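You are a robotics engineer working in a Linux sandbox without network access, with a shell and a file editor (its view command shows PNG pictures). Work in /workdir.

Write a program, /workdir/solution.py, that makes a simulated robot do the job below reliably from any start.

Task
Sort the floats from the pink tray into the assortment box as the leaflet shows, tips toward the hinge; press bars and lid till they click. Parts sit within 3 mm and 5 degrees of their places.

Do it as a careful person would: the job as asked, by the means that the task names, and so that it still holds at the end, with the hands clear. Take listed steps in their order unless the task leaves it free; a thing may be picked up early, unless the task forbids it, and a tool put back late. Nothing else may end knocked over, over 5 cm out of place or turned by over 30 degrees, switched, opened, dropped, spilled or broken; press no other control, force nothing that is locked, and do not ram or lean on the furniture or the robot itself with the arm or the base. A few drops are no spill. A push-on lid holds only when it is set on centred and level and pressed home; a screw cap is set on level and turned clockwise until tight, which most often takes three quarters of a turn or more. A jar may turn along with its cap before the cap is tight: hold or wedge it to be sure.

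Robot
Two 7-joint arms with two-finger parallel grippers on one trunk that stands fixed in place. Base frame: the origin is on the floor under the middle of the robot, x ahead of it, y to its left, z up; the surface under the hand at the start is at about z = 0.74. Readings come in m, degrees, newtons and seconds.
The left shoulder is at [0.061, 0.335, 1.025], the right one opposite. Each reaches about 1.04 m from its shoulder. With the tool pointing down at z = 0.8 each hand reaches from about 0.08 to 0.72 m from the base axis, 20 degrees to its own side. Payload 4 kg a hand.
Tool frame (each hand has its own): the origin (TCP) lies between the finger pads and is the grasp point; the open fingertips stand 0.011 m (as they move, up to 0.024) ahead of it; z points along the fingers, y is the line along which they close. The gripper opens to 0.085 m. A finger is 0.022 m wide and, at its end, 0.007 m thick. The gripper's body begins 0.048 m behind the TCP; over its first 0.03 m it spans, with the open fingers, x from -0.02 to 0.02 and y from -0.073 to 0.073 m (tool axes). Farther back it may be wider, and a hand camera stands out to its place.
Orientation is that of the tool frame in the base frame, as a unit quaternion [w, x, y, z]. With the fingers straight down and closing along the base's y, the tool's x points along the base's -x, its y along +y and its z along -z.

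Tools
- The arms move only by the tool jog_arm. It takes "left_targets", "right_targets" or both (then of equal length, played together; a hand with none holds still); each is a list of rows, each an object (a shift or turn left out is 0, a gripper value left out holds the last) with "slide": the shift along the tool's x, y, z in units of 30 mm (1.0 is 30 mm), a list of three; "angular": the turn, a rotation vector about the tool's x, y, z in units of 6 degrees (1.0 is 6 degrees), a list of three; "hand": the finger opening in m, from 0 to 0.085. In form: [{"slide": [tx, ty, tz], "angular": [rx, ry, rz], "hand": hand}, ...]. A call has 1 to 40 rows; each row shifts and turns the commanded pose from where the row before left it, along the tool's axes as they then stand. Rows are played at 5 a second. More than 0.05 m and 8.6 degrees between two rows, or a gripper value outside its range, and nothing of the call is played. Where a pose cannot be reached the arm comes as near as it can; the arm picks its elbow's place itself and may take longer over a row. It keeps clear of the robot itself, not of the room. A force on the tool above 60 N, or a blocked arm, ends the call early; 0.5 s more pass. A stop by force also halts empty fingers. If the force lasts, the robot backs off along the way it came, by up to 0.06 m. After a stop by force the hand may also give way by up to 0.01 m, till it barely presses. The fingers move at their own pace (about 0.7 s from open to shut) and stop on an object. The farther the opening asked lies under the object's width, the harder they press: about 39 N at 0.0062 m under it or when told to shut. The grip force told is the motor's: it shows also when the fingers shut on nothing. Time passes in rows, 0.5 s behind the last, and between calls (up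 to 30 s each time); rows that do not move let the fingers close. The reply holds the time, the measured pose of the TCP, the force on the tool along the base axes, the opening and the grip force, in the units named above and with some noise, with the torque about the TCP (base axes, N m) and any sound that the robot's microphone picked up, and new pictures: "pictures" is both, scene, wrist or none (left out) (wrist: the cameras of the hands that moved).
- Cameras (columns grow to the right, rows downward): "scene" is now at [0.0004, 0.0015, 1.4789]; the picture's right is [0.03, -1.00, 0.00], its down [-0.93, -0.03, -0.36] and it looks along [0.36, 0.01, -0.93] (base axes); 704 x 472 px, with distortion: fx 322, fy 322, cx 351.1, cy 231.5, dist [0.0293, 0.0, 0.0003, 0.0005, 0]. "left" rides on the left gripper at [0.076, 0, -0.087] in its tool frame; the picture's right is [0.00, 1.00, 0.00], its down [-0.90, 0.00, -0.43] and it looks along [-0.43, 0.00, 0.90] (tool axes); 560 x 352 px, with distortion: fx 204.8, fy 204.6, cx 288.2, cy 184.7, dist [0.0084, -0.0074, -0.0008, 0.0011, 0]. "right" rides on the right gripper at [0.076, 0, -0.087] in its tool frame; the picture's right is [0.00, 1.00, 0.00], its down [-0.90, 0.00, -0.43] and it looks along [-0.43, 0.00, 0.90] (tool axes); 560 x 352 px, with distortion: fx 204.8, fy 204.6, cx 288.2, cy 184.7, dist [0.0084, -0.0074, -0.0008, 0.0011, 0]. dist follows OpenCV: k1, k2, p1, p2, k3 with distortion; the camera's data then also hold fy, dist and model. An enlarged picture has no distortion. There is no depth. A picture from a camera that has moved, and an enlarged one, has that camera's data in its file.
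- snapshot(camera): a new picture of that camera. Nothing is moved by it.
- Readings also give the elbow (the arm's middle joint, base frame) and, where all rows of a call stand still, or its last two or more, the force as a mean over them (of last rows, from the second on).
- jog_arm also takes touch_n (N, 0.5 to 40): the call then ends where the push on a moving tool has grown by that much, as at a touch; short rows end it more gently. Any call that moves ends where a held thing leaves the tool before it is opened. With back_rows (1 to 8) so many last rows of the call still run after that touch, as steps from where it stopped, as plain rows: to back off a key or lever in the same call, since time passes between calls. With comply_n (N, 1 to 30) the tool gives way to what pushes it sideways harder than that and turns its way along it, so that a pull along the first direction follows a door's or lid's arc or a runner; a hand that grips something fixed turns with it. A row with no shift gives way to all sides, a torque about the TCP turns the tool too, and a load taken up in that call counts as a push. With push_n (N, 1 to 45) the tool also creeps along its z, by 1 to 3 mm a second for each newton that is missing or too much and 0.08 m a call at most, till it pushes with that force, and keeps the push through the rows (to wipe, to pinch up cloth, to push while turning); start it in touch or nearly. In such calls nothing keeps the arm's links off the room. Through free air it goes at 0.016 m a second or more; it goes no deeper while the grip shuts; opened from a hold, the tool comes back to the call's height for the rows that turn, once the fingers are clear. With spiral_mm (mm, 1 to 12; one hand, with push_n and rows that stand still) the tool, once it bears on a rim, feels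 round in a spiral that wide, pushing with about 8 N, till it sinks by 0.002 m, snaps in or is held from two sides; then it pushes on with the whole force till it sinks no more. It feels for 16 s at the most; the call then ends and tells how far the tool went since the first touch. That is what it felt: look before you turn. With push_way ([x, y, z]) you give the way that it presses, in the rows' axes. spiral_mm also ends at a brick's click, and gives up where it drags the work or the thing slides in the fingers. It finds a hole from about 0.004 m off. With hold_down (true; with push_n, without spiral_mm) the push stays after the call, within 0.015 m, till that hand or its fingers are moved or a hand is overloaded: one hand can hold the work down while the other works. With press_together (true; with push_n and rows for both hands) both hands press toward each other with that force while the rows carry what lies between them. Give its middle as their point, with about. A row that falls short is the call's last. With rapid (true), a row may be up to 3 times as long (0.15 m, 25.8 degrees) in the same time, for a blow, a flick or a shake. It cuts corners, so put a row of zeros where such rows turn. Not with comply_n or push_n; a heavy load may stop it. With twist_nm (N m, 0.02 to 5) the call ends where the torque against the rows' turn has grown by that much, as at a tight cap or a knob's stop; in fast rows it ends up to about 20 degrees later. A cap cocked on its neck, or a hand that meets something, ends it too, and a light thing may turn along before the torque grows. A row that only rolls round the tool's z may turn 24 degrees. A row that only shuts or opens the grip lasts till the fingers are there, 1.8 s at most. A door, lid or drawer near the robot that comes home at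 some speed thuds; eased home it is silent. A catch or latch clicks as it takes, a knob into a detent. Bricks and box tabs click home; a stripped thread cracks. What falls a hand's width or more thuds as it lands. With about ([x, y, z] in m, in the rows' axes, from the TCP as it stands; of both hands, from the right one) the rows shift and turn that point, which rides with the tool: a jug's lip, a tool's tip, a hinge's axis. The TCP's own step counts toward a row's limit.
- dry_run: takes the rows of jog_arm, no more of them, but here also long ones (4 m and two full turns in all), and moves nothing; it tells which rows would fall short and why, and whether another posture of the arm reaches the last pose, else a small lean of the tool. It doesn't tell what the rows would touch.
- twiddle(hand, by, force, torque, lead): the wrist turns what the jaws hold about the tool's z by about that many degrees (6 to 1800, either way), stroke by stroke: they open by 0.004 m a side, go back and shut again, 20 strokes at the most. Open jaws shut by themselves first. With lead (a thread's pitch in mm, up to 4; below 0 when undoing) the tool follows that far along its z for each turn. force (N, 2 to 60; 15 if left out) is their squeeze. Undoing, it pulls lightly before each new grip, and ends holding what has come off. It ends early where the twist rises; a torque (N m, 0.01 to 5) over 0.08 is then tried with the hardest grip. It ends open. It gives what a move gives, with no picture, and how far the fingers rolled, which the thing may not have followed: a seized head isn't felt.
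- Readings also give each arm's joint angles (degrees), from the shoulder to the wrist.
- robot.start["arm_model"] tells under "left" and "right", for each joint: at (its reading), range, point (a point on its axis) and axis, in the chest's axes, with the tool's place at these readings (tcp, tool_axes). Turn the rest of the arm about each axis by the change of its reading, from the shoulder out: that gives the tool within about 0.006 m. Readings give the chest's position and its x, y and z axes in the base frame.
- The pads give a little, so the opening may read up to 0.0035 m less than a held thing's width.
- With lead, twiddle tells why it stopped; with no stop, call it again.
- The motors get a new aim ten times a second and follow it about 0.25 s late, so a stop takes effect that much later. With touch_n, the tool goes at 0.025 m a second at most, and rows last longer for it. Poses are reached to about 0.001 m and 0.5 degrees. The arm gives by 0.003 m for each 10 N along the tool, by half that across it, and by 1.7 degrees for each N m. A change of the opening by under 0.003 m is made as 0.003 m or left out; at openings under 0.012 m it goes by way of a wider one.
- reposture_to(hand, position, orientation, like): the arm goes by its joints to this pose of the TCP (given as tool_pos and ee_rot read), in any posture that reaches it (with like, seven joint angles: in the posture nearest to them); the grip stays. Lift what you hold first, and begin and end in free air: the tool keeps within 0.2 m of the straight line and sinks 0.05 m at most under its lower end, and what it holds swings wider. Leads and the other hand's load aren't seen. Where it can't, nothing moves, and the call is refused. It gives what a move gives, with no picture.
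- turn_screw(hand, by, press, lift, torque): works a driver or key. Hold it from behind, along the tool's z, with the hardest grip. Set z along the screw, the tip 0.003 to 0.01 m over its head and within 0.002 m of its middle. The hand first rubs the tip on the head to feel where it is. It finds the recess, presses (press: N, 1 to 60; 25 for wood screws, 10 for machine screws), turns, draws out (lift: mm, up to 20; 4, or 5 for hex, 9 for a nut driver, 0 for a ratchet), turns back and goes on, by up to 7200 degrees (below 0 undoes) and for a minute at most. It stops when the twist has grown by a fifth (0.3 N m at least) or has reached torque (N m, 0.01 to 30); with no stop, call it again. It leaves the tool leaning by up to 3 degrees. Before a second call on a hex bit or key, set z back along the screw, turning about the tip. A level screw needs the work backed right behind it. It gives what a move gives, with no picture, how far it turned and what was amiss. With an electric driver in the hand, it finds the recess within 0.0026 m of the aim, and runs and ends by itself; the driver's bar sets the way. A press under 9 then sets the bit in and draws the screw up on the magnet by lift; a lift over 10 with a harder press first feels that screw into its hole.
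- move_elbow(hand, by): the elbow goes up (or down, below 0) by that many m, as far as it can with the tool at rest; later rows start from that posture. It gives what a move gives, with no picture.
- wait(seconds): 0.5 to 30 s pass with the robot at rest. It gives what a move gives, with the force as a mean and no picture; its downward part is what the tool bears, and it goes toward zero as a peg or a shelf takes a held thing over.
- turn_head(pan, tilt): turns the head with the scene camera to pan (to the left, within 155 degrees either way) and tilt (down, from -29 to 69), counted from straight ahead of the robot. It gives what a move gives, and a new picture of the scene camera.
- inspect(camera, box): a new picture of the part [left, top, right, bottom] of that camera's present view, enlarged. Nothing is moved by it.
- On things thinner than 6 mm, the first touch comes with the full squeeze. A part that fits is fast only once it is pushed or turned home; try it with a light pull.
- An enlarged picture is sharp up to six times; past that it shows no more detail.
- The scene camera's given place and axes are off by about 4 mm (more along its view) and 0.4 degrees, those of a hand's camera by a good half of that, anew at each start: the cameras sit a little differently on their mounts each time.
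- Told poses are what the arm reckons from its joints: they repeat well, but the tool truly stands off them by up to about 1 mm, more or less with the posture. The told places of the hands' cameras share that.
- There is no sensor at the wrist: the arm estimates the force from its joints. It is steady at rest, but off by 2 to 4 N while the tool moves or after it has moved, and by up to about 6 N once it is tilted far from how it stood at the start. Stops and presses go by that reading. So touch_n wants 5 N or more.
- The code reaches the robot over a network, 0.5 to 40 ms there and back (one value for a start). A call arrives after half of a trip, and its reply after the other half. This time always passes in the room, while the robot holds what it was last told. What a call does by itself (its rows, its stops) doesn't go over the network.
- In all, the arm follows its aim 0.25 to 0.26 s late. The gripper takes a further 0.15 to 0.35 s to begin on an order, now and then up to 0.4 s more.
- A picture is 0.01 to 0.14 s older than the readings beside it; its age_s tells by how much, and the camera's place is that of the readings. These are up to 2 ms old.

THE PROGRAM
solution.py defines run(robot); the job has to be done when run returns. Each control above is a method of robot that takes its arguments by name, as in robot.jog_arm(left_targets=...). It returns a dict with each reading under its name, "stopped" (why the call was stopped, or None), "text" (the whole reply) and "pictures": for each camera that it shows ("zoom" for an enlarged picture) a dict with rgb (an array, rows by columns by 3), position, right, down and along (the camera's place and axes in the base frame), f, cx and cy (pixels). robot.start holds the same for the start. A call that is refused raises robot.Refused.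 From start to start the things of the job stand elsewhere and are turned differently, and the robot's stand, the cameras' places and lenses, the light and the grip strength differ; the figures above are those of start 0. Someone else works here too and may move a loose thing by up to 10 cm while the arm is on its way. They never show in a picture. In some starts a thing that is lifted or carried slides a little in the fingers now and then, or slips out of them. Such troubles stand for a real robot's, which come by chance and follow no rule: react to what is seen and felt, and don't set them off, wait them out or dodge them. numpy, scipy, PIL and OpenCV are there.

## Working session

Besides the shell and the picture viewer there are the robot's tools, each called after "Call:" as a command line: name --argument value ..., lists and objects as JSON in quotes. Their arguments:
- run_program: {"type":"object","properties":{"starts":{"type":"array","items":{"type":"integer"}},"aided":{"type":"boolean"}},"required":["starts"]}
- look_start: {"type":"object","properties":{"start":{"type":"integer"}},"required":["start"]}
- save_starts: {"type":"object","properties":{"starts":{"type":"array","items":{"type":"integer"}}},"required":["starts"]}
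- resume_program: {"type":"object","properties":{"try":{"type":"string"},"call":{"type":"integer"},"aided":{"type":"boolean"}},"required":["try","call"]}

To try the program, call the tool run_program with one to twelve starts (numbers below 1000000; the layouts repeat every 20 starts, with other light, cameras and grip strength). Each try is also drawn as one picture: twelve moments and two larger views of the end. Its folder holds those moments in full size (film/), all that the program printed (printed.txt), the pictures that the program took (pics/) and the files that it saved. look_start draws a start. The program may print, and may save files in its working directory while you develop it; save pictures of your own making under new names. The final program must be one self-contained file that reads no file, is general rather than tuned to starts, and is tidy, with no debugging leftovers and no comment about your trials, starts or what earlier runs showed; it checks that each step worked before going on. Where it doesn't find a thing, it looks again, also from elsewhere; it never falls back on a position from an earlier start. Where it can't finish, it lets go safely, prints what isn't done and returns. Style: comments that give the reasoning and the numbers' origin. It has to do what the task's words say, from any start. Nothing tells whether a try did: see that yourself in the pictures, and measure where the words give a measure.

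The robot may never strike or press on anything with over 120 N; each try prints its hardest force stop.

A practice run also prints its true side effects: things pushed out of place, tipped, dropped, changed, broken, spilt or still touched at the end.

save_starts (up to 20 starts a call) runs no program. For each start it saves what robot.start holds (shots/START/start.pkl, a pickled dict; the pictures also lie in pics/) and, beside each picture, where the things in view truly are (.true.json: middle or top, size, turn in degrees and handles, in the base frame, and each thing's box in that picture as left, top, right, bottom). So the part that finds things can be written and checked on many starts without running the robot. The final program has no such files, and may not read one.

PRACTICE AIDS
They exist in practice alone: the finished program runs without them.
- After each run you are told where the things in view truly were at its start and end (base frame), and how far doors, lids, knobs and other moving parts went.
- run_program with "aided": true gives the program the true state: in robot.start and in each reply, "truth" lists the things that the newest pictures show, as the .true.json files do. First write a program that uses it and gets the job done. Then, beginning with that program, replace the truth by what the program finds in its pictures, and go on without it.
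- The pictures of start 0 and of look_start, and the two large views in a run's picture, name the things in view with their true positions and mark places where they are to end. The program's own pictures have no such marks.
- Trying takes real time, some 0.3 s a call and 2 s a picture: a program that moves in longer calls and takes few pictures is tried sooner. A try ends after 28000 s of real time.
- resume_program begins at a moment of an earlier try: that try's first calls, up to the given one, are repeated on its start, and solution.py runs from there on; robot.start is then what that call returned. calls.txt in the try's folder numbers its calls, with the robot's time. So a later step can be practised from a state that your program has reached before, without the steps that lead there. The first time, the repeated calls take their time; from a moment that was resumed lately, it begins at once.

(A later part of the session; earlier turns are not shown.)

Call:
run_program --starts '[104,101,107,108]' --aided true

```text
start 104: the program ran to its end; ended at 968 s after 585 calls; force stops 0; side effects: none; picture: runs/034_start104/film.png
truly, at the start (base frame, m): assortment box middle [0.483, 0.02, 0.757], turned -94.0 degrees; big wooden float middle [0.623, 0.233, 0.751], turned -7.0 degrees; big wooden float middle [0.623, 0.343, 0.751], turned 13.0 degrees; big wooden float middle [0.45, 0.233, 0.751], turned -169.0 degrees; big pink float middle [0.623, 0.288, 0.75], turned 170.0 degrees; big pink float middle [0.623, 0.398, 0.75], turned -7.0 degrees; big pink float middle [0.451, 0.288, 0.75], turned 7.0 degrees; big lime float middle [0.538, 0.398, 0.751], turned 177.0 degrees; big lime float middle [0.452, 0.343, 0.751],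 turned 178.0 degrees; big lime float middle [0.45, 0.398, 0.751], turned -16.0 degrees; big orange float middle [0.545, 0.341, 0.753], turned -26.0 degrees; big orange float middle [0.535, 0.233, 0.753], turned -13.0 degrees; big orange float middle [0.535, 0.287, 0.753], turned 14.0 degrees; long divider middle [0.522, -0.145, 0.761], turned 0.0 degrees; short divider middle [0.522, -0.185, 0.761], turned 0.0 degrees; keeper bar middle [0.424, -0.3, 0.754], turned -94.0 degrees
truly, at the end (base frame, m): assortment box middle [0.489, 0.024, 0.757], turned -95.0 degrees; big wooden float middle [0.533, 0.079, 0.75], turned -3.0 degrees; big wooden float middle [0.536, 0.11, 0.75], turned -3.0 degrees; big wooden float middle [0.53, 0.047, 0.75], turned -5.0 degrees; big pink float middle [0.525, -0.007, 0.749], turned -5.0 degrees; big pink float middle [0.522, -0.038, 0.749], turned -5.0 degrees; big pink float middle [0.52, -0.069, 0.749], turned -5.0 degrees; big lime float middle [0.451, 0.085, 0.75], turned -5.0 degrees; big lime float middle [0.447, 0.054, 0.75], turned -4.0 degrees; big lime float middle [0.452, 0.117, 0.75], turned -4.0 degrees; big orange float middle [0.439, -0.063, 0.752], turned -8.0 degrees; big orange float middle [0.446, 0.0, 0.752], turned -6.0 degrees; big orange float middle [0.443, -0.031, 0.752], turned -5.0 degrees; long divider middle [0.49, 0.024, 0.756], turned 85.0 degrees; short divider middle [0.49, 0.024, 0.756], turned -5.0 degrees; keeper bar middle [0.469, 0.084, 0.763], turned 85.0 degrees
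The box is filled and shut.

start 101: the program ran to its end; ended at 990 s after 573 calls; force stops 0; side effects: none; picture: runs/034_start101/film.png
truly, at the start (base frame, m): assortment box middle [0.488, 0.04, 0.757], turned -82.0 degrees; big wooden float middle [0.623, 0.232, 0.751], turned -7.0 degrees; big wooden float middle [0.623, 0.343, 0.751], turned 13.0 degrees; big wooden float middle [0.451, 0.232, 0.751], turned -169.0 degrees; big pink float middle [0.623, 0.288, 0.75], turned 170.0 degrees; big pink float middle [0.623, 0.397, 0.75], turned -7.0 degrees; big pink float middle [0.451, 0.288, 0.75], turned 7.0 degrees; big lime float middle [0.538, 0.397, 0.751], turned 177.0 degrees; big lime float middle [0.452, 0.342, 0.751], turned 178.0 degrees; big lime float middle [0.45, 0.398, 0.751], turned -16.0 degrees; big orange float middle [0.535, 0.343, 0.753], turned -3.0 degrees; big orange float middle [0.535, 0.233, 0.753], turned -13.0 degrees; big orange float middle [0.535, 0.287, 0.753], turned 14.0 degrees; long divider middle [0.518, -0.147, 0.761], turned 1.0 degrees; short divider middle [0.519, -0.187, 0.761], turned 1.0 degrees; keeper bar middle [0.454, -0.248, 0.754], turned 1.0 degrees
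truly, at the end (base frame, m): assortment box middle [0.493, 0.043, 0.757], turned -82.0 degrees; big wooden float middle [0.528, 0.076, 0.75], turned 10.0 degrees; big wooden float middle [0.519, 0.137, 0.75], turned 8.0 degrees; big wooden float middle [0.523, 0.106, 0.75], turned 10.0 degrees; big pink float middle [0.534, 0.022, 0.749], turned 9.0 degrees; big pink float middle [0.538, -0.01, 0.749], turned 8.0 degrees; big pink float middle [0.543, -0.041, 0.749], turned 8.0 degrees; big lime float middle [0.442, 0.094, 0.75], turned 8.0 degrees; big lime float middle [0.445, 0.063, 0.75], turned 9.0 degrees; big lime float middle [0.437, 0.126, 0.75], turned 8.0 degrees; big orange float middle [0.459, -0.02, 0.752], turned 7.0 degrees; big orange float middle [0.462, -0.051, 0.752], turned 10.0 degrees; big orange float middle [0.455, 0.011, 0.752], turned 9.0 degrees; long divider middle [0.494, 0.043, 0.756], turned 98.0 degrees; short divider middle [0.494, 0.043, 0.756], turned 8.0 degrees; keeper bar middle [0.562, -0.006, 0.763], turned 98.0 degrees
The box is filled and shut.

start 107: the program ran to its end; ended at 1198 s after 672 calls; force stops 0; side effects: none; picture: runs/034_start107/film.png
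truly, at the start (base frame, m): assortment box middle [0.502, 0.029, 0.757], turned -84.0 degrees; big wooden float middle [0.623, 0.233, 0.751], turned -7.0 degrees; big wooden float middle [0.623, 0.343, 0.751], turned 13.0 degrees; big wooden float middle [0.45, 0.233, 0.751], turned -169.0 degrees; big pink float middle [0.623, 0.288, 0.75], turned 170.0 degrees; big pink float middle [0.623, 0.398, 0.75], turned -7.0 degrees; big pink float middle [0.451, 0.288, 0.75], turned 7.0 degrees; big lime float middle [0.538, 0.398, 0.751], turned 177.0 degrees; big lime float middle [0.452, 0.343, 0.751], turned 178.0 degrees; big lime float middle [0.45, 0.398, 0.751], turned -16.0 degrees; big orange float middle [0.535, 0.343, 0.753], turned -3.0 degrees; big orange float middle [0.535, 0.233, 0.753], turned -13.0 degrees; big orange float middle [0.535, 0.287, 0.753], turned 14.0 degrees; long divider middle [0.522, -0.145, 0.761], turned 0.0 degrees; short divider middle [0.522, -0.185, 0.761], turned 0.0 degrees; keeper bar middle [0.671, -0.33, 0.746], turned 94.0 degrees
truly, at the end (base frame, m): assortment box middle [0.508, 0.029, 0.757], turned -85.0 degrees; big wooden float middle [0.545, 0.06, 0.75], turned 7.0 degrees; big wooden float middle [0.538, 0.122, 0.75], turned 5.0 degrees; big wooden float middle [0.542, 0.09, 0.75], turned 5.0 degrees; big pink float middle [0.549, 0.006, 0.749], turned 5.0 degrees; big pink float middle [0.552, -0.026, 0.749], turned 5.0 degrees; big pink float middle [0.555, -0.057, 0.749], turned 5.0 degrees; big lime float middle [0.457, 0.115, 0.75], turned 4.0 degrees; big lime float middle [0.463, 0.052, 0.75], turned 5.0 degrees; big lime float middle [0.459, 0.083, 0.75], turned 7.0 degrees; big orange float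 middle [0.469, -0.002, 0.752], turned 3.0 degrees; big orange float middle [0.474, -0.065, 0.752], turned 3.0 degrees; big orange float middle [0.471, -0.032, 0.752], turned 4.0 degrees; long divider middle [0.509, 0.03, 0.756], turned 95.0 degrees; short divider middle [0.509, 0.029, 0.756], turned 5.0 degrees; keeper bar middle [0.489, -0.031, 0.763], turned -85.0 degrees
Trying again: the keeper bar is no longer where it was.
Trying again: the fingers have not caught the keeper bar.
The box is filled and shut.

start 108: the program ran to its end; ended at 904 s after 542 calls; force stops 0; side effects: none; picture: runs/034_start108/film.png
truly, at the start (base frame, m): assortment box middle [0.419, -0.03, 0.757], turned -91.0 degrees; big wooden float middle [0.563, 0.177, 0.751], turned -10.0 degrees; big wooden float middle [0.569, 0.287, 0.751], turned 9.0 degrees; big wooden float middle [0.39, 0.187, 0.751], turned -173.0 degrees; big pink float middle [0.565, 0.232, 0.75], turned 167.0 degrees; big pink float middle [0.572, 0.342, 0.75], turned -10.0 degrees; big pink float middle [0.394, 0.242, 0.75], turned 4.0 degrees; big lime float middle [0.487, 0.347, 0.751], turned 174.0 degrees; big lime float middle [0.398, 0.297, 0.751], turned 174.0 degrees; big lime float middle [0.4, 0.352, 0.751], turned -19.0 degrees; big orange float middle [0.481, 0.292, 0.753], turned -6.0 degrees; big orange float middle [0.475, 0.182, 0.753], turned -16.0 degrees; big orange float middle [0.481, 0.246, 0.753], turned -136.0 degrees; long divider middle [0.472, -0.195, 0.761], turned 0.0 degrees; short divider middle [0.472, -0.235, 0.761], turned 0.0 degrees; keeper bar middle [0.348, -0.262, 0.754], turned -84.0 degrees
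truly, at the end (base frame, m): assortment box middle [0.421, -0.026, 0.757], turned -91.0 degrees; big wooden float middle [0.462, 0.0, 0.75], turned 0.0 degrees; big wooden float middle [0.462, 0.063, 0.75], turned -1.0 degrees; big wooden float middle [0.462, 0.031, 0.75], turned 0.0 degrees; big pink float middle [0.459, -0.054, 0.749], turned 0.0 degrees; big pink float middle [0.457, -0.117, 0.749], turned -1.0 degrees; big pink float middle [0.459, -0.086, 0.749], turned -1.0 degrees; big lime float middle [0.379, 0.033, 0.75], turned 1.0 degrees; big lime float middle [0.377, 0.001, 0.75], turned 0.0 degrees; big lime float middle [0.379, 0.065, 0.75], turned -1.0 degrees; big orange float middle [0.379, -0.052, 0.752], turned -2.0 degrees; big orange float middle [0.379, -0.083, 0.752], turned -1.0 degrees; big orange float middle [0.378, -0.114, 0.752], turned -1.0 degrees; long divider middle [0.422, -0.027, 0.756], turned 89.0 degrees; short divider middle [0.422, -0.027, 0.756], turned -1.0 degrees; keeper bar middle [0.395, -0.084, 0.763], turned -91.0 degrees
The box is filled and shut.
```

```bash
cd /workdir; ls runs | tail -5; cat src/30_fit.py src/35_colour.py
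```

```text
033_start117
034_start101
034_start104
034_start107
034_start108


# ---------------------------------------------------------------- fitting outlines

class Outline:
    """Points along a thing's edges, in its own frame, with the edge's direction and the way out."""

    def __init__(self, points, along, outward):
        self.points, self.along, self.outward = (np.array(a, float) for a in (points, along, outward))

    def __add__(self, other):
        return Outline(np.r_[self.points, other.points], np.r_[self.along, other.along],
                       np.r_[self.outward, other.outward])

    def __getitem__(self, chosen):
        return Outline(self.points[chosen], self.along[chosen], self.outward[chosen])

    def placed(self, pose):
        return Outline(pose(self.points), self.along @ pose.R.T, self.outward @ pose.R.T)


def segment(a, b, outward, spacing=2 * MM):
    """A straight edge; its last 1.5 mm at each end are left out, as corners are blurred."""
    a, b = np.array(a, float), np.array(b, float)
    along, count = unit(b - a), int(np.clip(norm(b - a) / spacing, 6, 24))
    trim = min(1.5 * MM, 0.3 * norm(b - a))
    return Outline(np.linspace(a + trim * along, b - trim * along, count), [along] * count, [outward] * count)


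def joined(outlines):
    return sum(outlines[1:], outlines[0])


def rectangle(centre, half_x, half_y, spacing=2 * MM):
    c = centre + corners(half_x, half_y)
    return joined([segment(c[i], c[(i + 1) % 4], out, spacing) for i, out in enumerate((-Y, X, Y, -X))])


def hole(centre, radius):
    inward = np.array([rot(a * Z)[:, 0] for a in range(0, 360, 20)])
    return Outline(centre - radius * inward, np.cross(Z, inward), inward)


def find_edges(view, pose, outline, measure, reach):
    """Searches across each outline point, reach metres either way, for the steepest fall of measure.

    Returns which points had one, their pixels and the picture directions searched.
    """
    edge = outline.placed(pose)
    pixels = view.project(edge.points)
    along = unit(view.project(edge.points + 0.1 * MM * edge.along) - pixels + 1e-9)
    across = along[:, ::-1] * (1, -1)
    across *= np.sign(((view.project(edge.points + 0.1 * MM * edge.outward) - pixels) * across).sum(1))[:, None]
    span = reach * view.focal[0] / norm(edge.points - view.pose.p) + 2
    offsets = np.linspace(-1, 1, 49) * span[:, None]
    probes = pixels[:, None] + offsets[..., None] * across[:, None]
    profile = measure(view.at(probes))
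    fall = -gaussian_filter1d(profile, 1.5, axis=1, order=1, mode="nearest")
    rows, peak = np.arange(len(fall)), fall[:, 1:-1].argmax(1) + 1
    before, top, after = (fall[rows, peak + k] for k in (-1, 0, 1))
    shift = offsets[rows, peak] + span / 24 * np.clip((before - after) / (2 * (before + after) - 4 * top - 1e-9), -1, 1)
    found = pixels + shift[:, None] * across
    sides = measure(view.at(found[:, None] + np.array([-2.5, 2.5])[:, None] * across[:, None]))
    inside = ((probes > 0) & (probes < view.size - 1)).all((1, 2))
    return inside & (sides[:, 0] - sides[:, 1] > 1) & (peak > 1) & (peak < 47), found, across


def nudged(pose, change):
    """pose shifted (mm) and turned (degrees) in its own axes."""
    return pose @ Pose(change[:3] * MM, rot(change[3:]))


def fit_outline(views, guess, outlines, spread, reaches):
    """Moves guess until the thing's edges lie on those in the views; returns it and each outline's share that do.

    outlines(eye, reach) gives (outline, measure) pairs for a camera at eye in the thing's frame. spread
    tells how far guess may be off (mm and degrees, in its own axes). Hidden edges drop out as outliers.
    """
    spread, change = np.array(spread, float), np.zeros(6)
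    for reach in reaches:
        pose, matches = nudged(guess, change * spread), []
        for view in views:
            pairs = outlines(pose.inv()(view.pose.p), reach)
            found = [find_edges(view, pose, outline, measure, reach * MM) for outline, measure in pairs]
            good, pixels, across = map(np.concatenate, zip(*found))
            # Matches count in full up to a fifth of the reach, and always up to 0.4 pixels.
            scale = max(0.4, 0.2 * reach * MM * view.focal[0] / norm(pose.p - view.pose.p))
            points = np.concatenate([outline.points for outline, _ in pairs])
            groups = np.concatenate([[k] * len(outline.points) for k, (outline, _) in enumerate(pairs)])
            matches.append((view, points, pixels, across * good[:, None] / scale, good, groups))

        def misses(trial):
            moved = nudged(guess, trial * spread)
            return np.concatenate([((v.project(moved(p)) - q) * n).sum(1) for v, p, q, n, *_ in matches])

        for leniency in (3, 2, 1.5, 1, 1, 1, 1):
            miss = misses(change)
            slope = np.array([(misses(change + 1e-3 * e) - miss) / 1e-3 for e in np.eye(6)])
            weighted = slope / (1 + (miss / leniency) ** 2) ** 1.5
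            change -= np.linalg.solve(weighted @ slope.T + np.eye(6), weighted @ miss + change)
    good, groups = (np.concatenate([match[k] for match in matches]) for k in (-2, -1))
    fitting = good & (np.abs(misses(change)) < 2)
    shares = np.array([fitting[groups == k].sum() / max(1, np.sum(groups == k)) for k in range(len(pairs))])
    return nudged(guess, change * spread), shares


# Measures for find_edges, scaled so that a fall of 1 stands clear of the pictures' grain.
def colourfulness(rgb):
    return np.ptp(rgb, axis=-1) / 14


def richness(rgb):
    """Colourfulness for the shade, where a coloured thing is mainly darker than a white ground."""
    return (rgb.max(-1) - 1.4 * rgb.min(-1)) / 18


def brightness(rgb):
    return rgb.min(-1) / 14


def darkness(rgb):
    return -rgb.max(-1) / 25


def blueness(rgb):
    return (rgb[..., 2] - rgb[..., :2].max(-1)) / (rgb.max(-1) + 25) / 0.12


def bright_blueness(rgb):
    return (rgb[..., 2] - rgb[..., 0]).clip(0) / 25


def sameness(rgb):
    """For a thing that may be brighter or darker than its ground: likeness to the innermost sample."""
    return -norm(rgb - rgb[:, :1]) / 16


# ---------------------------------------------------------------- finding things by colour

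def ramp(value, zero, one):
    return np.clip((value - zero) / (one - zero), 0, 1)


def colours(rgb):
    """How well each pixel fits each named colour, 0 to 1. The bands are wide, as light and cast vary."""
    hue, strength, value = cv2.split(cv2.cvtColor(rgb / 255, cv2.COLOR_RGB2HSV))
    lit = ramp(strength * value, 0.03, 0.08)

    def band(middle, half, least):
        return ramp(np.abs(wrap(hue - middle)), half + 4, half - 4) * ramp(strength, least - 0.08, least + 0.08) * lit

    return {"red": band(6, 19, 0.3), "yellow": band(66, 21, 0.3), "tan": band(34, 22, 0.17),
            "blue": band(224, 16, 0.28), "magenta": band(328, 18, 0.45),
            "white": ramp(strength, 0.28, 0.16) * ramp(value, 0.45, 0.65),
            "glare": ramp(strength, 0.38, 0.22) * ramp(value, 0.9, 0.97),
            "black": ramp(value, 0.48, 0.32) * ramp(strength * value, 0.24, 0.14)}


class Plan:
    """A view laid flat on a level plane round centre, with cells of the given size."""

    def __init__(self, view, centre, half, cell):
        self.cell, self.origin = cell, centre - (*half, 0)
        i, j = np.mgrid[:int(2 * half[0] / cell), :int(2 * half[1] / cell)]
        self.points = self.origin + np.stack([i, j, 0 * i], -1) * cell
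        self.rgb = view.sample(self.points)
        self.maps = colours(self.rgb)

    def disc(self, diameter):
        return cv2.getStructuringElement(cv2.MORPH_ELLIPSE, (int(diameter / self.cell) | 1,) * 2)

    def contours(self, mask, least):
        """The outlines of the mask's patches that are at least so many cells round."""
        found = cv2.findContours(mask, cv2.RETR_EXTERNAL, cv2.CHAIN_APPROX_NONE)[0]
        return [self.points[c[:, 0, 1], c[:, 0, 0]] for c in found if len(c) >= least]

    def streaks(self, mask, width):
        """Pose and length of the straight bands up to that width; a patch may be two that cross."""
        def fullest(across):
            order = np.sort(across)
            first = order[np.argmax(np.searchsorted(order, order + width) - np.arange(len(order)))]
            return (across >= first) & (across < first + width)

        count, labels = cv2.connectedComponents(mask)
        for label in range(1, count):
            patch = rest = self.points[labels == label]
            for _ in range(2):
                if len(rest) * self.cell ** 2 > 0.5 * width ** 2:
                    band = max((fullest(rest @ rot(yaw * Z)[:, 1]) for yaw in range(0, 180, 3)), key=np.sum)
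                    axes = level(rest[band].mean(0), heading(np.linalg.eigh(np.cov(rest[band].T))[1][:, -1]))
                    x, y, _ = axes.inv()(patch).T
                    x, rest = np.r_[0, x[np.abs(y) < width / 6]], rest[~band]
                    yield axes @ Pose((x.min() + x.max()) / 2 * X), np.ptp(x)

    def rectangles(self, colour):
        """Pose (x along the longer side) and size of the rectangle round each large patch of a colour."""
        mask = cv2.morphologyEx(np.uint8(self.maps[colour] > 0.3), cv2.MORPH_OPEN, self.disc(6 * MM))
        for points in self.contours(cv2.morphologyEx(mask, cv2.MORPH_CLOSE, self.disc(0.03)), 0.7 / self.cell):
            middle, size, angle = cv2.minAreaRect(np.float32(points[:, :2]))
            yield level((*middle, self.origin[2]), wrap(angle + 90 * (size[0] < size[1]), 180)), np.sort(size)[::-1]

    def match(self, pattern, yaws, least, apart, most=8):
        """Level poses where a pattern of (x, y, map, weight) scores best; its first point must be in view."""
        xy, weights = np.array([p[:2] for p in pattern]), np.array([p[3] for p in pattern], float)
        weights /= weights[weights > 0].sum()
        pad = int(2 * norm(xy).max() / self.cell) + 2
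        maps = {name: np.pad(self.maps[name], pad) for name in {p[2] for p in pattern}}
        rows, columns = np.nonzero(maps[pattern[0][2]] > 0.4)
        scores = np.zeros((len(yaws), len(rows)), np.float32)
        for score, yaw in zip(scores, yaws):
            steps = np.rint((xy - xy[0]) @ rot(yaw * Z)[:2, :2].T / self.cell).astype(int)
            for (i, j), point, weight in zip(steps, pattern, weights):
                score += weight * maps[point[2]][rows + i, columns + j]
        best, found = scores.max(0), []
        while len(found) < most and best.max(initial=0) > least:
            k = best.argmax()
            anchor = level(self.points[rows[k] - pad, columns[k] - pad], yaws[scores[:, k].argmax()])
            found.append(anchor @ Pose((*-xy[0], 0)))
            best[np.hypot(rows - rows[k], columns - columns[k]) * self.cell < apart] = 0
        return found
```

```bash
cd /workdir; cat src/40_parts.py src/45_box.py
```

```text
# ---------------------------------------------------------------- the parts
# Sizes are measured on the parts. Each frame sits in the part's middle, x along it, z up.
# A part's holds are (place along it in mm, turn of the hand about z), best first; its bite is how far
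# the fingertips reach below its top; its squeeze is the opening asked for to hold it.

Thing = namedtuple("Thing", "part pose score")
PLAY = 0.2, 0.3, 0.1, 0.5, 1  # a held part's spread for fitting, apart from the slide along its length


def best(things):
    return max(things, key=lambda thing: thing.score)


def spine(part, pose):
    return pose(np.linspace(-1, 1, 41)[:, None] * part.half * X)


def overlap(thing, spines, reach):
    """The share of the thing's length that lies within reach of any of the spines, seen from above."""
    gaps = spine(thing.part, thing.pose)[:, None] - np.reshape(spines, (-1, 3))
    return np.mean(norm(gaps[..., :2]).min(1, initial=1) < reach)


class Block:
    """A cuboid part. One that stands the right way up has a twin, fallen, for when it lies on its side."""

    tilt = creep = drop = 0
    turns, sure = (0, 180), 0.5

    def __init__(self, name, size, bite, holds, upright=True):
        self.name, self.half, self.bite = name, np.array(size) / 2 * MM, bite * MM
        self.holds = [(sign * along, turn) for along in holds for sign, turn in ((1, 0), (-1, 180))]
        self.surface = wall(corners(*self.half[:2]), (0, self.half[2]))
        # A strip lying flat offers only its thin edges: it is pinched lightly, and from as far down as can be.
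        self.flat = size[2] < 5
        self.squeeze = self.flat * (size[1] - 3.5) * MM
        # A fallen part is taken well off its middle, which leaves room for the other hand.
        spots = [sign * along for along in (38, 56, 74) if along < size[0] / 2 for sign in (1, -1)]
        self.fallen = upright and type(self)(name, (size[0], size[2], size[1]), 8, spots, False)

    def silhouette(self, eye):
        """The outer outline seen from eye, without the edges that point at it."""
        edges, axes, half = [], np.eye(3), self.half
        for (a, b, c), i, j in product(((0, 1, 2), (1, 0, 2), (2, 0, 1)), (-1, 1), (-1, 1)):
            middle = i * half[b] * axes[b] + j * half[c] * axes[c]
            if (i * eye[b] > half[b]) != (j * eye[c] > half[c]) and abs(unit(eye - middle)[a]) < 0.9:
                edges.append(segment(middle - half[a] * axes[a], middle + half[a] * axes[a], i * axes[b] + j * axes[c]))
        return joined(edges)

    def outlines(self, measure, whole, eye, reach):
        """Sides and ends of its whole outline, or just of its top: a shaded face can't be told from a shadow."""
        edges = self.silhouette(eye) if whole else rectangle(self.half[2] * Z, *self.half[:2])
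        lengthwise = np.abs(edges.along[:, 0]) > 0.5
        return [(edges[lengthwise], measure), (edges[~lengthwise], measure)]

    def fit(self, views, guess, spread):
        reaches = [reach for reach in (12, 6, 3, 1.5, 0.8) if reach <= 2 * max(spread[:3])]
        fits = [fit_outline(views, guess, partial(self.outlines, *style), spread, reaches) for style in self.styles]
        return best(Thing(self, pose, self.rate(*shares)) for pose, shares in fits)


class Divider(Block):
    """A blue strip, notched in the middle to cross the other one."""

    styles = (blueness, True), (bright_blueness, False)

    def rate(self, sides, ends):
        return (3 * sides + ends) / 4

    def fit_held(self, view, expected):
        return self.fit([view], expected, (6, *PLAY))

    def find(self, view, centre, half):
        """Looks for blue streaks about as long as this divider, standing or lying."""
        plan = Plan(view, centre + 0.015 * Z, half, MM)
        mask = cv2.dilate(np.uint8(plan.maps["blue"] > 0.5), plan.disc(7 * MM))  # bridges the notch
        for rough, length in plan.streaks(mask, 0.036):
            if abs(length / (2 * self.half[0]) - 1.1) < 0.17:
                # It may rest on the table or on the box's rim, anywhere along the line of sight.
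                ray = (view.pose.p - rough.p) / (view.pose.p - rough.p)[2]
                yield best([self.fit([view], rough.moved(rise * MM * ray), (6, 6, 3, 0.1, 0.7, 3)) for rise in (4, 18)]
                           + [self.fallen.fit([view], rough.moved(rise * MM * ray), (6, 6, 6, 4, 2, 3))
                              for rise in (-8, 14)])

    def top_side(self, view, pose):
        """Which way along y a fallen divider's top lies: the long one's notch is there, the short one's opposite.

        The notch shows as a break in the face's colour.
        """
        rows = [view.sample(pose([[(x * MM, side * y * MM, 0) for x in range(-7, 8)] for y in range(5, 11)])).mean(0)
                for side in (1, -1)]
        left, right = (norm(row - np.median(row, 0)).max() for row in rows)
        return 1 if (left > right) == (self.name == LONG.name) else -1


class Bar(Block):
    """A white keeper bar with a 5.5 mm hole right through it near each end."""

    styles = (brightness, True), (sameness, True), (brightness, False)
    sure = 0.65
    holes = np.array([(-44, 0, 6), (44, 0, 6)]) * MM

    def outlines(self, measure, whole, eye, reach):
        rims = [(hole(centre, 2.75 * MM), brightness) for centre in self.holes if self.fallen and reach < 2]
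        return super().outlines(measure, whole, eye, reach) + rims

    def rate(self, sides, ends, *holes):
        """Other white strips have such sides, but no such ends. It counts as fallen if few holes' edges show."""
        return np.sqrt(sides * (ends + 2 * np.mean(holes or 0.5)) / 3)

    def fit_held(self, view, expected):
        """Over the white posts only its holes tell how far it has slid, and they need a close guess."""
        return best(self.fit([view], expected @ Pose(slide * MM * X), (1.5, *PLAY)) for slide in range(-10, 11, 2))

    def find(self, view, centre, half):
        """Looks for bright things wider than the box's thin rims and narrower than tub or leaflet."""
        plan = Plan(view, centre + 0.012 * Z, half, 1.5 * MM)
        grey = cv2.morphologyEx(plan.rgb.min(-1), cv2.MORPH_OPEN, plan.disc(7 * MM))
        ground = cv2.morphologyEx(grey, cv2.MORPH_OPEN, plan.disc(45 * MM))
        plan.maps["bar"] = ramp(grey - ground, 20, 60) * plan.maps["white"]
        pattern = [(x * MM, y * MM, "bar", weight) for y, weight in ((0, 1), (-3, 1), (3, 1), (-15, -0.7), (15, -0.7))
                   for x in (0, -12, 12, -24, 24, -36, 36, -42, 42, -47, 47)]
        pattern += [(s * x * MM, y * MM, "bar", -0.7) for x in (52, 56, 60, 66) for s in (-1, 1) for y in (-3, 0, 3)]
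        for rough in plan.match(pattern, np.arange(0, 180, 3), 0.65, 0.02):
            bar = self.fit([view], rough, (6, 4, 4, 3, 4, 4))
            yield best([bar, self.fallen.fit([view], bar.pose, (1, 1, 1, 1, 1, 1))])

    def top_side(self, view, pose):
        return 1


class Float:
    """A kind of float: a turned body with coloured bands; its x points to the tip."""

    turns, sure, flat = (0,), 0.58, False

    def __init__(self, name, profile, bands, belly, tilt, creep=0, drop=0):
        s, r = np.array(profile, float).T
        self.name, self.belly, self.tilt, self.creep, self.drop = name, belly * MM, tilt, creep, drop * MM
        self.radius, self.half = r.max() * MM, np.array([s[-1], r.max(), r.max()]) * MM
        # Held by the belly, a little below its widest line, with the pads set back from posts and bars.
        # 3 mm of squeeze give about 20 N.
        self.holds = [(belly - back, turn) for back in (1.5, 5, 8) for turn in (180, 0)]
        self.bite, self.squeeze = self.radius + (self.drop or 3.5 * MM), 2 * self.radius - 3 * MM
        run = np.r_[0, np.cumsum(np.hypot(np.diff(s), np.diff(r)))]
        s, r = (np.interp(np.arange(0.4, run[-1], 0.9), run, a) for a in (s, r))
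        self.s, self.r = s * MM, r * MM
        self.normal = unit(np.c_[-np.gradient(r), np.gradient(s)])
        self.colour = np.array([next(c for end, c in bands if v < end) for v in s])
        self.surface = np.concatenate([(np.outer(self.s, X) + np.outer(self.r, rot(angle * X) @ Y))[::4]
                                       for angle in range(0, 181, 45)])

    def skin(self, eye):
        """Points on the side that faces eye and just beyond its outline, with their colours and signs."""
        sight = unit(eye)
        facing = unit(sight * (0, 1, 1))
        cosine = -self.normal[:, 0] * sight[0] / (self.normal[:, 1] * (facing @ sight))
        limb, points, names, signs = np.arccos(np.clip(cosine, -1, 1)), [], [], []
        for share, lift, sign in ((0.3, 0, 1), (1, -0.6 * MM, 1), (1, 0.7 * MM, -1), (1, 1.8 * MM, -0.5)):
            keep = np.abs(cosine) < 1 if share == 1 else cosine < 0.7
            for angle in (share * limb[:, None], -share * limb[:, None]):
                radial = np.cos(angle) * facing + np.sin(angle) * np.cross(X, facing)
                s, r = (np.c_[self.s, self.r] + lift * self.normal).T
                points.append((s[:, None] * X + r[:, None] * radial)[keep])
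                names.append(self.colour[keep])
                signs.append(np.full(keep.sum(), sign))
        return np.concatenate(points), np.concatenate(names), np.concatenate(signs)

    def likeness(self, view, poses):
        """For each pose, how well the colours fit inside the outline and end at it: 1 at best."""
        points, names, signs = self.skin(poses[0].inv()(view.pose.p))
        maps = colours(view.sample(np.array([pose(points) for pose in poses])))
        # White and black also occur round a float, in the box and in shadows, so they count inside only.
        signs = np.where(np.isin(names, ("white", "black")), np.maximum(signs, 0), signs)
        # Sunlight bleaches its back; up to a third of it may be excused for that.
        inside = (signs > 0).sum()
        excused = np.minimum(maps["glare"] @ ((signs > 0) & (names != "white")), inside / 3)
        return sum(maps[name] @ (signs * (names == name)) for name in set(names)) / (inside - excused)

    def fit(self, views, guess, spread):
        """Climbs from guess to the best likeness; spread as in fit_outline, but rolling changes nothing."""
        spread, random = np.multiply(spread, (1, 1, 1, 0, 1, 1)), np.random.default_rng(0)
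        mean, scatter = np.zeros(6), np.eye(6)
        for _ in range(9):
            trials = np.r_[[mean], random.multivariate_normal(mean, scatter, 70)]
            poses = [nudged(guess, trial * spread) for trial in trials]
            scores = np.mean([self.likeness(view, poses) for view in views], 0)
            elite = trials[np.argsort(scores - 0.004 * (trials ** 2).sum(1))[-12:]]
            scatter = 0.7 * (elite - mean).T @ (elite - mean) / len(elite) + 0.15 * scatter
            mean = elite.mean(0)
        return Thing(self, nudged(guess, mean * spread), scores.max())

    def fit_held(self, view, expected):
        return self.fit([view], expected, (3, *PLAY))

    def lying(self, place, floor):
        """Its pose at rest on a floor of that height: on the belly, the tip a little raised."""
        belly = level(place(self.belly * X), place.yaw).at_height(floor + self.radius)
        return belly.turned(-self.tilt * Y) @ Pose(-self.belly * X)

    def spot(self, plan):
        order = sorted(range(1, len(self.s) - 1, 3), key=lambda k: abs(self.s[k] - self.belly - 6 * MM))
        pattern = [(self.s[k], side * (share * self.r[k] + out), self.colour[k], weight)
                   for share, out, weight in ((0.55, 0, 1), (1.2, 2.5 * MM, -0.5)) for k in order for side in (-1, 1)
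                   if weight > 0 or self.colour[k] in ("red", "yellow")]
        return plan.match(pattern, np.arange(0, 360, 6), 0.42, 0.012, 12)


# Profile as (place, radius) and bands as (end, colour) in mm; then the belly's place and the tilt at rest.
# The orange float rests on one point, so each snap of a bar or the lid rocks it round by creep degrees.
# It is also so fat that the fingers clear its neighbours only if it is let go drop mm above the floor.
FLOATS = [
    Float("wooden float", [(-32.6, 0), (-31.5, 2.3), (-29, 3.7), (-22.5, 5.1), (-2.5, 7.3), (2.5, 7.6), (6.5, 7.3),
                           (10, 6), (13, 4.2), (15.3, 1.6), (31.6, 1.6), (32.6, 0)],
          [(-1, "tan"), (5.8, "yellow"), (17.5, "red"), (22.3, "yellow"), (99, "red")], 2.5, 4),
    Float("pink float", [(-32, 0), (-31, 2.3), (-27, 4.3), (-22, 5.6), (-18.5, 6.2), (7, 6.2), (11, 5.4), (14, 3.8),
                         (15.8, 1.6), (31, 1.6), (32, 0)],
          [(-18.7, "black"), (18.2, "red"), (22.2, "yellow"), (99, "red")], -4, 0),
    Float("lime float", [(-25.6, 0), (-24.5, 2.2), (-20, 4.6), (-15, 6), (-10, 6.6), (-5, 6.7), (0, 6.2), (5, 4.9),
                         (8.5, 3), (10, 1.6), (24.6, 1.5), (25.6, 0)],
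          [(-15, "white"), (10, "yellow"), (12.7, "white"), (18.7, "yellow"), (99, "red")], -6, 4),
    Float("orange float", [(-23.2, 0), (-22, 1.8), (-16, 5), (-11, 7), (-6, 8.2), (-2.5, 8.5), (2, 7.8), (6, 5.6),
                           (9, 1.6), (22.2, 1.6), (23.2, 0)],
          [(11.2, "red"), (14.5, "yellow"), (99, "red")], -2.5, 7, creep=0.4, drop=2.5),
]
# A divider is held beside its notch, with one end just beyond the camera, where it shows as a single edge.
# A bar is held no deeper than lets the fingertips pass over the floats.
LONG = Divider("long divider", (229, 3, 27), 12, (30, 60))
SHORT = Divider("short divider", (169, 3, 27), 12, (-16, 44))
BAR = Bar("keeper bar", (100, 12, 12), 6.7, (0, -15, 15, -30, 30))


def find_floats(view, centre, half):
    """The floats round centre. Of two fits that share much of their length only the better one counts."""
    plan, found = Plan(view, centre + 0.01 * Z, half, MM), []
    for colour in ("red", "yellow", "tan"):
        plan.maps[colour] = np.maximum(plan.maps[colour], 0.6 * plan.maps["glare"])
    fits = [kind.fit([view], kind.lying(place, centre[2] + 3 * MM), (2, 1.5, 0, 0, 0, 4))
            for kind in FLOATS for place in kind.spot(plan)]
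    for thing in sorted(fits, key=lambda fit: -fit.score):
        if all(overlap(thing, spine(other.part, other.pose), 5 * MM) < 0.35 for other in found):
            found.append(thing)
    return found


def find_blocks(view, centre, half):
    return [thing for part in (LONG, SHORT, BAR) for thing in part.find(view, centre, half)]


# ---------------------------------------------------------------- box, tray and surroundings
# The box's frame lies in the middle of its floor, x along the hinge, y toward it.

FLOOR = TABLE + 2.8 * MM
BOX_HALF, RIM = np.array([117.5, 88]) * MM, 31.5 * MM
# The four sections in the order of FLOATS, as the leaflet and the printed labels have them.
SECTIONS = np.array([(-58.25, 43.25, 0), (58.25, 43.25, 0), (-58.25, -43.25, 0), (58.25, -43.25, 0)]) * MM
LABELS = SECTIONS + np.array([0, 34.3, 1.4]) * MM
LABEL_EDGES = [rectangle(centre, 25 * MM, 5.5 * MM, 5 * MM) for centre in LABELS]
LABEL_SPINES = [np.linspace(centre - 0.025 * X, centre + 0.025 * X, 21) for centre in LABELS]
# The milky floor serves as a grey card; the table's green shows through it a little.
FLOOR_GRID = np.array([[(x, y, 0) for x in np.linspace(-0.11, 0.11, 40)] for y in np.linspace(-0.08, 0.08, 30)])
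FLOOR_TINT = np.array([0.975, 1.025, 1])

# Where the parts belong, in the leaflet's order and as measured on its view from above. Cradles lie
# 31 mm apart; half a millimetre of their play is spent on room for a finger between two floats.
Place = namedtuple("Place", "part pose")
CRADLES = [Place(kind, kind.lying(level((section[0] + x * MM, y * MM, 0), 90), 0))
           for kind, section, y in zip(FLOATS, SECTIONS, (38.2, 37.8, -43.8, -43)) for x in (-31.5, 0, 31.5)]
KEEPERS = [Place(BAR, Pose(section + np.array([0, 17.8, 19]) * MM)) for section in SECTIONS]
PLACES = [Place(LONG, Pose(LONG.half[2] * Z)), Place(SHORT, level(SHORT.half[2] * Z, 90))] + CRADLES + KEEPERS

LID_LENGTH, LID_OPEN = 0.178, 135


def lid_pose(angle):
    """The lid in the box's frame; it reaches from the hinge along its -y."""
    return Pose((0, 90.5 * MM, 32 * MM), rot(-angle * X))


# The top of a post with its pin, from the middle of the bar's hole.
POST = np.r_[wall(corners(5 * MM, 6 * MM), [-6 * MM]), corners(2 * MM, 2 * MM, [MM])]
BOX_POINTS = np.concatenate([wall(corners(*BOX_HALF), np.linspace(0, RIM, 4))]
                            + [keeper.pose(pin * X + POST) for keeper in KEEPERS for pin in Bar.holes])
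# The open lid, and the latch that stands out from its free edge.
LID_POINTS = lid_pose(LID_OPEN)([*product(np.linspace(-0.119, 0.119, 35), np.linspace(-LID_LENGTH, 0, 26), (0, 7 * MM)),
                                 *product(np.linspace(-0.02, 0.02, 7), [-LID_LENGTH], (-7 * MM, -14 * MM))])

TRAY_HALF, TRAY_RIM, TRAY_FLOOR = np.array([0.149, 0.135]), TABLE + 15 * MM, TABLE + 4 * MM
# Its rim is 7 mm wide; from there the wall slopes down to the floor, 20 mm from the outside.
TRAY_POINTS = np.concatenate([wall(corners(*TRAY_HALF - inset * MM), [-depth * MM])
                              for inset, depth in ((0, 0), (8, 0), (12, 3.5), (15, 6), (18, 8.5))])
BOARD_HALF, BOARD_TOP = np.array([0.125, 0.1]), TABLE + 8 * MM


def spot_box(view, centre, half):
    """Rough poses of the box, from the pattern of its four coloured labels."""
    plan = Plan(view, centre + 4 * MM * Z, half, 2 * MM)
    plan.maps = {name: cv2.dilate(m, plan.disc(6 * MM)) for name, m in plan.maps.items()}
    pattern = [(*(label[:2] + np.array([x, y]) * MM), colour, weight)
               for label, colour in zip(LABELS[[2, 0, 1, 3]], ("yellow", "tan", "red", "red"))
               for x, y, weight in [(x, y, 1) for x in (0, -11, 11, -23, 23) for y in (-4, 4)]
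               + [(x, y, -1) for x, y in ((-33, 0), (33, 0), (-15, -14), (15, -14), (-15, 14), (15, 14))]]
    return [pose.at_height(FLOOR) for pose in plan.match(pattern, np.arange(0, 360, 2), 0.35, 0.02, 3)]


def fit_box(view, guess):
    """The box by its labels' edges. The score counts the labels that fit; hand or glare may hide some."""
    fits = [fit_outline([view], guess, lambda *_: [(edges, measure) for edges in LABEL_EDGES],
                        (5, 5, 0.7, 0.2, 0.2, 2), (5, 2.5, 1.2, 1.2)) for measure in (colourfulness, richness)]
    return best(Thing(None, level(pose.p, pose.yaw).at_height(FLOOR), ramp(shares, 0.45, 0.9).sum())
                for pose, shares in fits)


def find_tray(view, centre, half):
    """The tray's pose at the height of its rim, with its y to the left, or None."""
    plan = Plan(view, centre + (TRAY_RIM - TABLE) * Z, half, 2 * MM)
    for seen, (_, width) in plan.rectangles("magenta"):
        # The lid may hide its right side, so the left one counts unless the picture ends there.
        side = Y if view.shows(seen((width / 2 + 0.01) * Y)) else -Y
        return seen @ Pose((width / 2 - TRAY_HALF[1]) * side)
    return None


def find_board(view, centre, half):
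    """The pose of the top of the wooden board that the dividers and bars come on, or None."""
    plan = Plan(view, centre + (BOARD_TOP - TABLE) * Z, half, 2 * MM)
    return next((pose for pose, size in plan.rectangles("tan") if norm(size / 2 - BOARD_HALF) < 7 * MM), None)


def find_tall(view, centre, half):
    """The outlines of large pale things on the green table, as walls of the white tub's height."""
    plan = Plan(view, centre, half, 6 * MM)
    rgb = cv2.blur(plan.rgb, (3, 3)) + 1
    green, lit = 1 - rgb[..., 0] / rgb[..., 1], rgb[..., 1] > 50
    pale = lit & (green < np.percentile(green[lit], 80) / 2) & (np.ptp(rgb, axis=-1) < rgb.max(-1) / 4)
    mask = cv2.morphologyEx(np.uint8(pale), cv2.MORPH_OPEN, plan.disc(0.045))
    return [points + z * Z for points in plan.contours(mask, 20) for z in np.linspace(0, 0.1, 9)]


def within(frame, half, point):
    return bool(np.all(np.abs(frame.inv()(point)[:2]) < half))
```

```bash
cd /workdir; cat src/55_grasp.py; sed -n 283,302p src/60_job.py
```

```text
# ---------------------------------------------------------------- the hand's shape, and grasps

def fingertip(opening):
    """How far the fingertips stand ahead of the TCP; they swing back as they open."""
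    return np.interp(opening, (0.025, 0.04, 0.06, 0.075, 0.085), (0.024, 0.0224, 0.019, 0.015, 0.011))


def pointing_at(spot, opening=0):
    """The tool pose that has its fingertips on spot, fingers against spot's z."""
    return spot @ Pose(fingertip(opening) * Z, DOWN)


def clearance(tool, opening, points, load=None):
    """The least gaps from the points to the fingers (with the load's corners, if given) and to the rest.

    Each block (x from, to, |y| from, to, z of its front; mm) reaches back without end, so a pose that is
    clear can also be approached along the fingers.
    """
    w, tip = opening / 2 / MM, fingertip(opening) / MM
    fingers = [(-11, 11, w, w + 7.5, tip), (-7.5, 7.5, w, w + 13.5, tip - 7)]
    if load is not None:
        (x0, _, _), (x1, y1, z1) = load.min(0) / MM, load.max(0) / MM
        fingers.append((x0, x1, -99, max(y1, w + 7.5), z1))
    body = [(-19, 19, -99, w + 26, tip - 40), (-19, 19, -99, min(w + 45, 73), -35), (-20, 20, -99, 68, -50),
            (-42, 42, -99, 42, -75), (-56, 102, -99, 18, -76), (-45, 82, -99, 48, -132)]
    x, y, z = tool.inv()(points).T / MM
    y = np.abs(y)
    return [min(np.max([x0 - x, x - x1, y0 - y, y - y1, z - z1], 0).min(initial=99)
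                for x0, x1, y0, y1, z1 in blocks) * MM for blocks in (fingers, body)]


# tool is the tool's pose in the part's frame. A grasp that isn't firm serves only to move a part into the open.
Grasp = namedtuple("Grasp", "tool opening firm cost")
SNUG = 1.5 * MM  # the least gap between a pad and the part on the way down


@cache
def grasps(part):
    """Ways to take the part, cheapest first: the upright ones at its best hold, with room beside the pads."""
    (_, side, height), found = part.half, []
    for (rank, (along, turn)), roll, pitch, gap in product(enumerate(part.holds), (0, 6, -6, 14, -14, 24, -24),
                                                           (0, 12, -12, 28, -28, 45, -45), (6 * MM, 3 * MM, SNUG)):
        axes = Pose(along * MM * X, rot(part.tilt * Y) @ rot(roll * X) @ rot(pitch * Y) @ rot(turn * Z) @ DOWN)
        # Leaning lowers a corner of a fingertip, which has to stay above what the part lies on.
        dip = np.abs(np.sin(np.radians([roll, pitch]))) @ (side + SNUG + 7 * MM, 10 * MM)
        depth = min(part.bite - height, height - 0.5 * MM - dip)
        firm = pitch == 0 and abs(roll) <= 6 if part in FLOATS else roll == 0 and abs(pitch) <= 12
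        if depth > 2 * MM - height:
            cost = rank + abs(roll) / 2 + abs(pitch) / 3 + 0.6 * (6 - gap / MM) + 15 * (not firm)
            found.append(Grasp(axes.backed(fingertip(2 * side) - depth), 2 * (side + gap), firm, cost))
    return sorted(found, key=lambda grasp: grasp.cost)


# ---------------------------------------------------------------- what is where

class Bench:
    """All that has been seen on the table."""

    def __init__(self):
        self.box = self.tray = self.board = None
        self.lid_open, self.shaken = True, False
        self.tall, self.loose, self.done = [], [], []
        self.vacated = []  # parts as they lay before they were taken: free spots with room for the hand
        self.snags = []  # where the fingertips were when a grasp failed
        self.doubts = []  # where a part seemed to lie that then could not be taken
        self.misses = Counter()  # how often each kind was searched for in vain

    @property
    def todo(self):
        return [place for place in PLACES if place not in self.done]

    def creep_ahead(self, part):
        """How far the bars that are still to be snapped on, and the lid, will turn a placed part."""
        return part.creep * (1 + sum(place in KEEPERS for place in self.todo))

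    def note_box(self, pose):
        """Pressing shifts the box by up to 3 mm. Anything more was a push, which may have thrown the floats."""
        rim = corners(*BOX_HALF)
        if any(place in CRADLES for place in self.done):
            self.shaken |= norm(pose(rim) - self.box(rim)).max() > 4 * MM
        self.box = pose

    def fixtures(self):
        """Points of the box, its lid and the parts in place."""
        if self.box is None:
            return np.zeros((0, 3))
        placed = [place.pose(place.part.surface) for place in self.done]
        return self.box(np.concatenate([BOX_POINTS] + [LID_POINTS] * self.lid_open + placed))

    def obstacles(self, but=None):
        loose = [thing.pose(thing.part.surface) for thing in self.loose if thing is not but]
        tray = [self.tray(TRAY_POINTS)] if self.tray else []
        board = [self.board(wall(corners(*BOARD_HALF), [0]))] if self.board else []
        return np.concatenate([self.fixtures()] + self.tall + loose + tray + board)

    def ground(self, point):
        """The height of what lies under point."""
        floors = (self.box, BOX_HALF, FLOOR), (self.tray, TRAY_HALF, TRAY_FLOOR), (self.board, BOARD_HALF, BOARD_TOP)
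        return next((z for frame, half, z in floors if frame and within(frame, half, point)), TABLE)

    def sure(self, part):
        """The score from which a sighting counts. It is lowered when the whole table showed no better one."""
        return part.sure * (1 - 0.08 * min(self.misses[part.name], 3))

    def is_loose(self, thing):
        """Whether a sighting is more than a likeness that a label or the parts in place give."""
        placed = [spine(part, self.box @ pose) for part, pose in self.done if type(part) is type(thing.part)]
        if overlap(thing, placed, 6 * MM) > 0.6:
            return False
        if thing.part in FLOATS:
            on_label, across = overlap(thing, self.box(LABEL_SPINES), 7 * MM) > 0.5, overlap(thing, placed, 3 * MM) > 0
            return thing.score > max(0.72 * on_label, 0.62 * across)
        alike = [spine(part, self.box @ pose) for part, pose in self.done if part.name == thing.part.name]
        return overlap(thing, alike, 0.025) < 0.6

    def note(self, things, centre, radius):
        """Takes in fresh sightings, which replace all older ones within radius; returns the loose ones."""
        def among(thing, others):
            return any(thing.part.name == part.name and norm(thing.pose.p - pose.p) < 0.011 for part, pose, _ in others)

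        fresh = []
        for thing in sorted(things, key=lambda thing: -thing.score):
            if thing.score > self.sure(thing.part) and self.is_loose(thing) and not among(thing, fresh):
                fresh.append(thing)
        self.loose = fresh + [old for old in self.loose if self.is_loose(old)
                              and norm((old.pose.p - centre)[:2]) > radius and not among(old, fresh)]
        return fresh

    def cradle_of(self, thing):
        """The open place between whose ribs a float already lies the right way round, or None."""
        for place in self.todo:
            seat = self.box @ place.pose
            if (place in CRADLES and place.part is thing.part and within(seat, (0.02, 4 * MM), thing.pose.p)
                    and abs(wrap(thing.pose.yaw - seat.yaw)) < 30):
                return place
        return None

    def plan_grasp(self, arm, thing, shift=0 * X, limit=60):
        """The cheapest grasp within reach that costs less than limit, or None. Grazing a neighbour costs."""
        pose, points, cheapest = thing.pose.moved(shift), self.obstacles(but=thing), None
        points = points[norm(points - pose.p) < 0.2 + thing.part.half[0] / 2]
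        for grasp in grasps(thing.part):
            if grasp.cost >= limit:
                break
            tool, swept = pose @ grasp.tool, corners(0.011, grasp.opening / 2, [fingertip(grasp.opening)])
            fingers, body = clearance(tool, grasp.opening, points, swept)
            failed = sum(norm(tool(fingertip(0) * Z) - snag) < 0.012 for snag in self.snags)
            cost = grasp.cost + 8 * max(0, 1 - fingers / MM) + 15 * failed
            if cost < limit and fingers > -3 * MM and body > 4 * MM and arm.reaches(tool, tool.backed(HOVER)):
                cheapest, limit = grasp._replace(cost=cost), cost
        return cheapest

    def plan_drag(self, arm, thing):
        """Where to set the shut fingertips on a hemmed-in part, and the least shift that frees it; or None."""
        part, pose, points = thing.part, thing.pose, self.obstacles(but=thing)
        heights = pose(part.surface)[:, 2]
        beside = points[(points[:, 2] > heights.min()) & (points[:, 2] < heights.max() + 0.012)]

        def met(shift):
            return np.all(np.abs(pose.moved(shift).inv()(beside)[:, :2]) < part.half[:2] - 3 * MM, axis=1).sum()

        for distance, turn in product((0.012, 0.025, 0.05, 0.08, 0.11, 0.15), (90, -90, 0, 180, 5, -5, 175, -175)):
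            shift = distance * rot((pose.yaw + turn) * Z)[:, 0]
            way = np.linspace(0 * X, shift, 25)
            # The tray stands close to the table's front edge.
            overhangs = (pose.p + shift)[0] < min(pose.p[0], (self.tray or self.box).p[0] - TRAY_HALF[0] + 0.015)
            blocked = max(map(met, way)) > met(0 * X) + 1
            if overhangs or blocked or not self.plan_grasp(arm, thing, shift, 40 if part in FLOATS else 20):
                continue
            spots = (0,) if abs(turn) == 90 else (0, 0.4, -0.4, 0.8, -0.8)
            for aside, lean, along, spin in product((0, 6, -6), (0, 15, -15, 30, -30), spots, (90, -90, 0, 180)):
                top = level(pose(part.half * (along, 0, 1) + aside * MM * Y), pose.yaw)
                tool = pointing_at(top.turned(lean * X).turned(spin * Z))
                if (all(min(clearance(tool.moved(step + 7 * MM * Z), 0, points)) > MM for step in way[::6])
                        and arm.reaches(tool.backed(HOVER), tool.moved(shift))):
                    return tool, shift
        return None

    def plan_rest(self, arm):
        """Where to lay the held part down: the roomiest level spot that one of its sort was taken from."""
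        part, points = arm.part, self.obstacles()
        spots = [(level(old.pose.p + (part.half - old.part.half) * Z, old.pose.yaw + turn).turned(-part.tilt * Y),
                  abs(old.pose.R[2, 0] - np.sin(np.radians(old.part.tilt))))
                 for old in self.vacated if type(old.part) is type(part) for turn in (0, 180)]
        # Failing that, the bare table beyond the board on the right.
        spare = level((self.box.p[0], self.box.p[1] - 0.48, TABLE + part.half[2]), 0)

        def cost(option):
            spot, slope = option
            tool = spot @ arm.taken.inv()
            room = min(0.01, *clearance(tool, arm.width, points, arm.taken(part.surface)))
            return 2 * (not arm.reaches(tool)) - 100 * room + 5 * slope + abs(wrap(tool.yaw - arm.pose.yaw)) / 1000

        return min(spots + [(spare, 0.15)], key=cost)[0]

    def plan_seat(self, arm, place):
        """The held part's pose in the box: the way round that keeps the hand clear and shows it the labels."""
        def cost(seat):
            tool = self.box @ seat @ arm.held.inv()
            cramped = min(clearance(tool, arm.width + 4 * MM, self.fixtures())) < 0
            return norm((tool @ MOUNT).p - self.box(-0.04 * Y)) + cramped + 2 * (not arm.reaches(tool))

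        # A float that rests tilted comes to lie ahead of where it is let go, by about 0.1 mm a degree.
        part = place.part
        aim = (place.pose @ Pose(-0.1 * MM * part.tilt * X)).moved(part.drop * Z)
        return min((aim.turned((turn - self.creep_ahead(part)) * Z) for turn in part.turns), key=cost)

        def doubts(thing):
            return sum(norm(thing.pose.p - point) < 0.02 for point in bench.doubts)

        def effort(thing):
            """Strays in the box come first, since they are in the way; then the easiest to take."""
            if within(bench.box, BOX_HALF, thing.pose.p):
                return doubts(thing), 0, norm(thing.pose.p - bench.box(place.pose.p))
            grasp = bench.plan_grasp(self.arm_for(part, thing.pose.p), thing)
            return doubts(thing), 1, (grasp.cost if grasp else 99) - 10 * thing.score

        # The more often a sighting has come to nothing, the wider the look before it is tried again.
        for stage, _ in enumerate(self.searches(part)):
            while known := [thing for thing in bench.loose if thing.part.name == part.name and doubts(thing) <= stage]:
                rough = min(known, key=effort)
                bench.loose.remove(rough)
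                arm, length = self.arm_for(part, rough.pose.p), part.half[0] + 0.04
                # From its side its height and slope show; first from the side that turns the wrist less.
                outward = heading(rough.pose.p - arm.pivots[0])
                across = outward + wrap(rough.pose.yaw + 90 - outward, 180) + 180 * doubts(rough)
```

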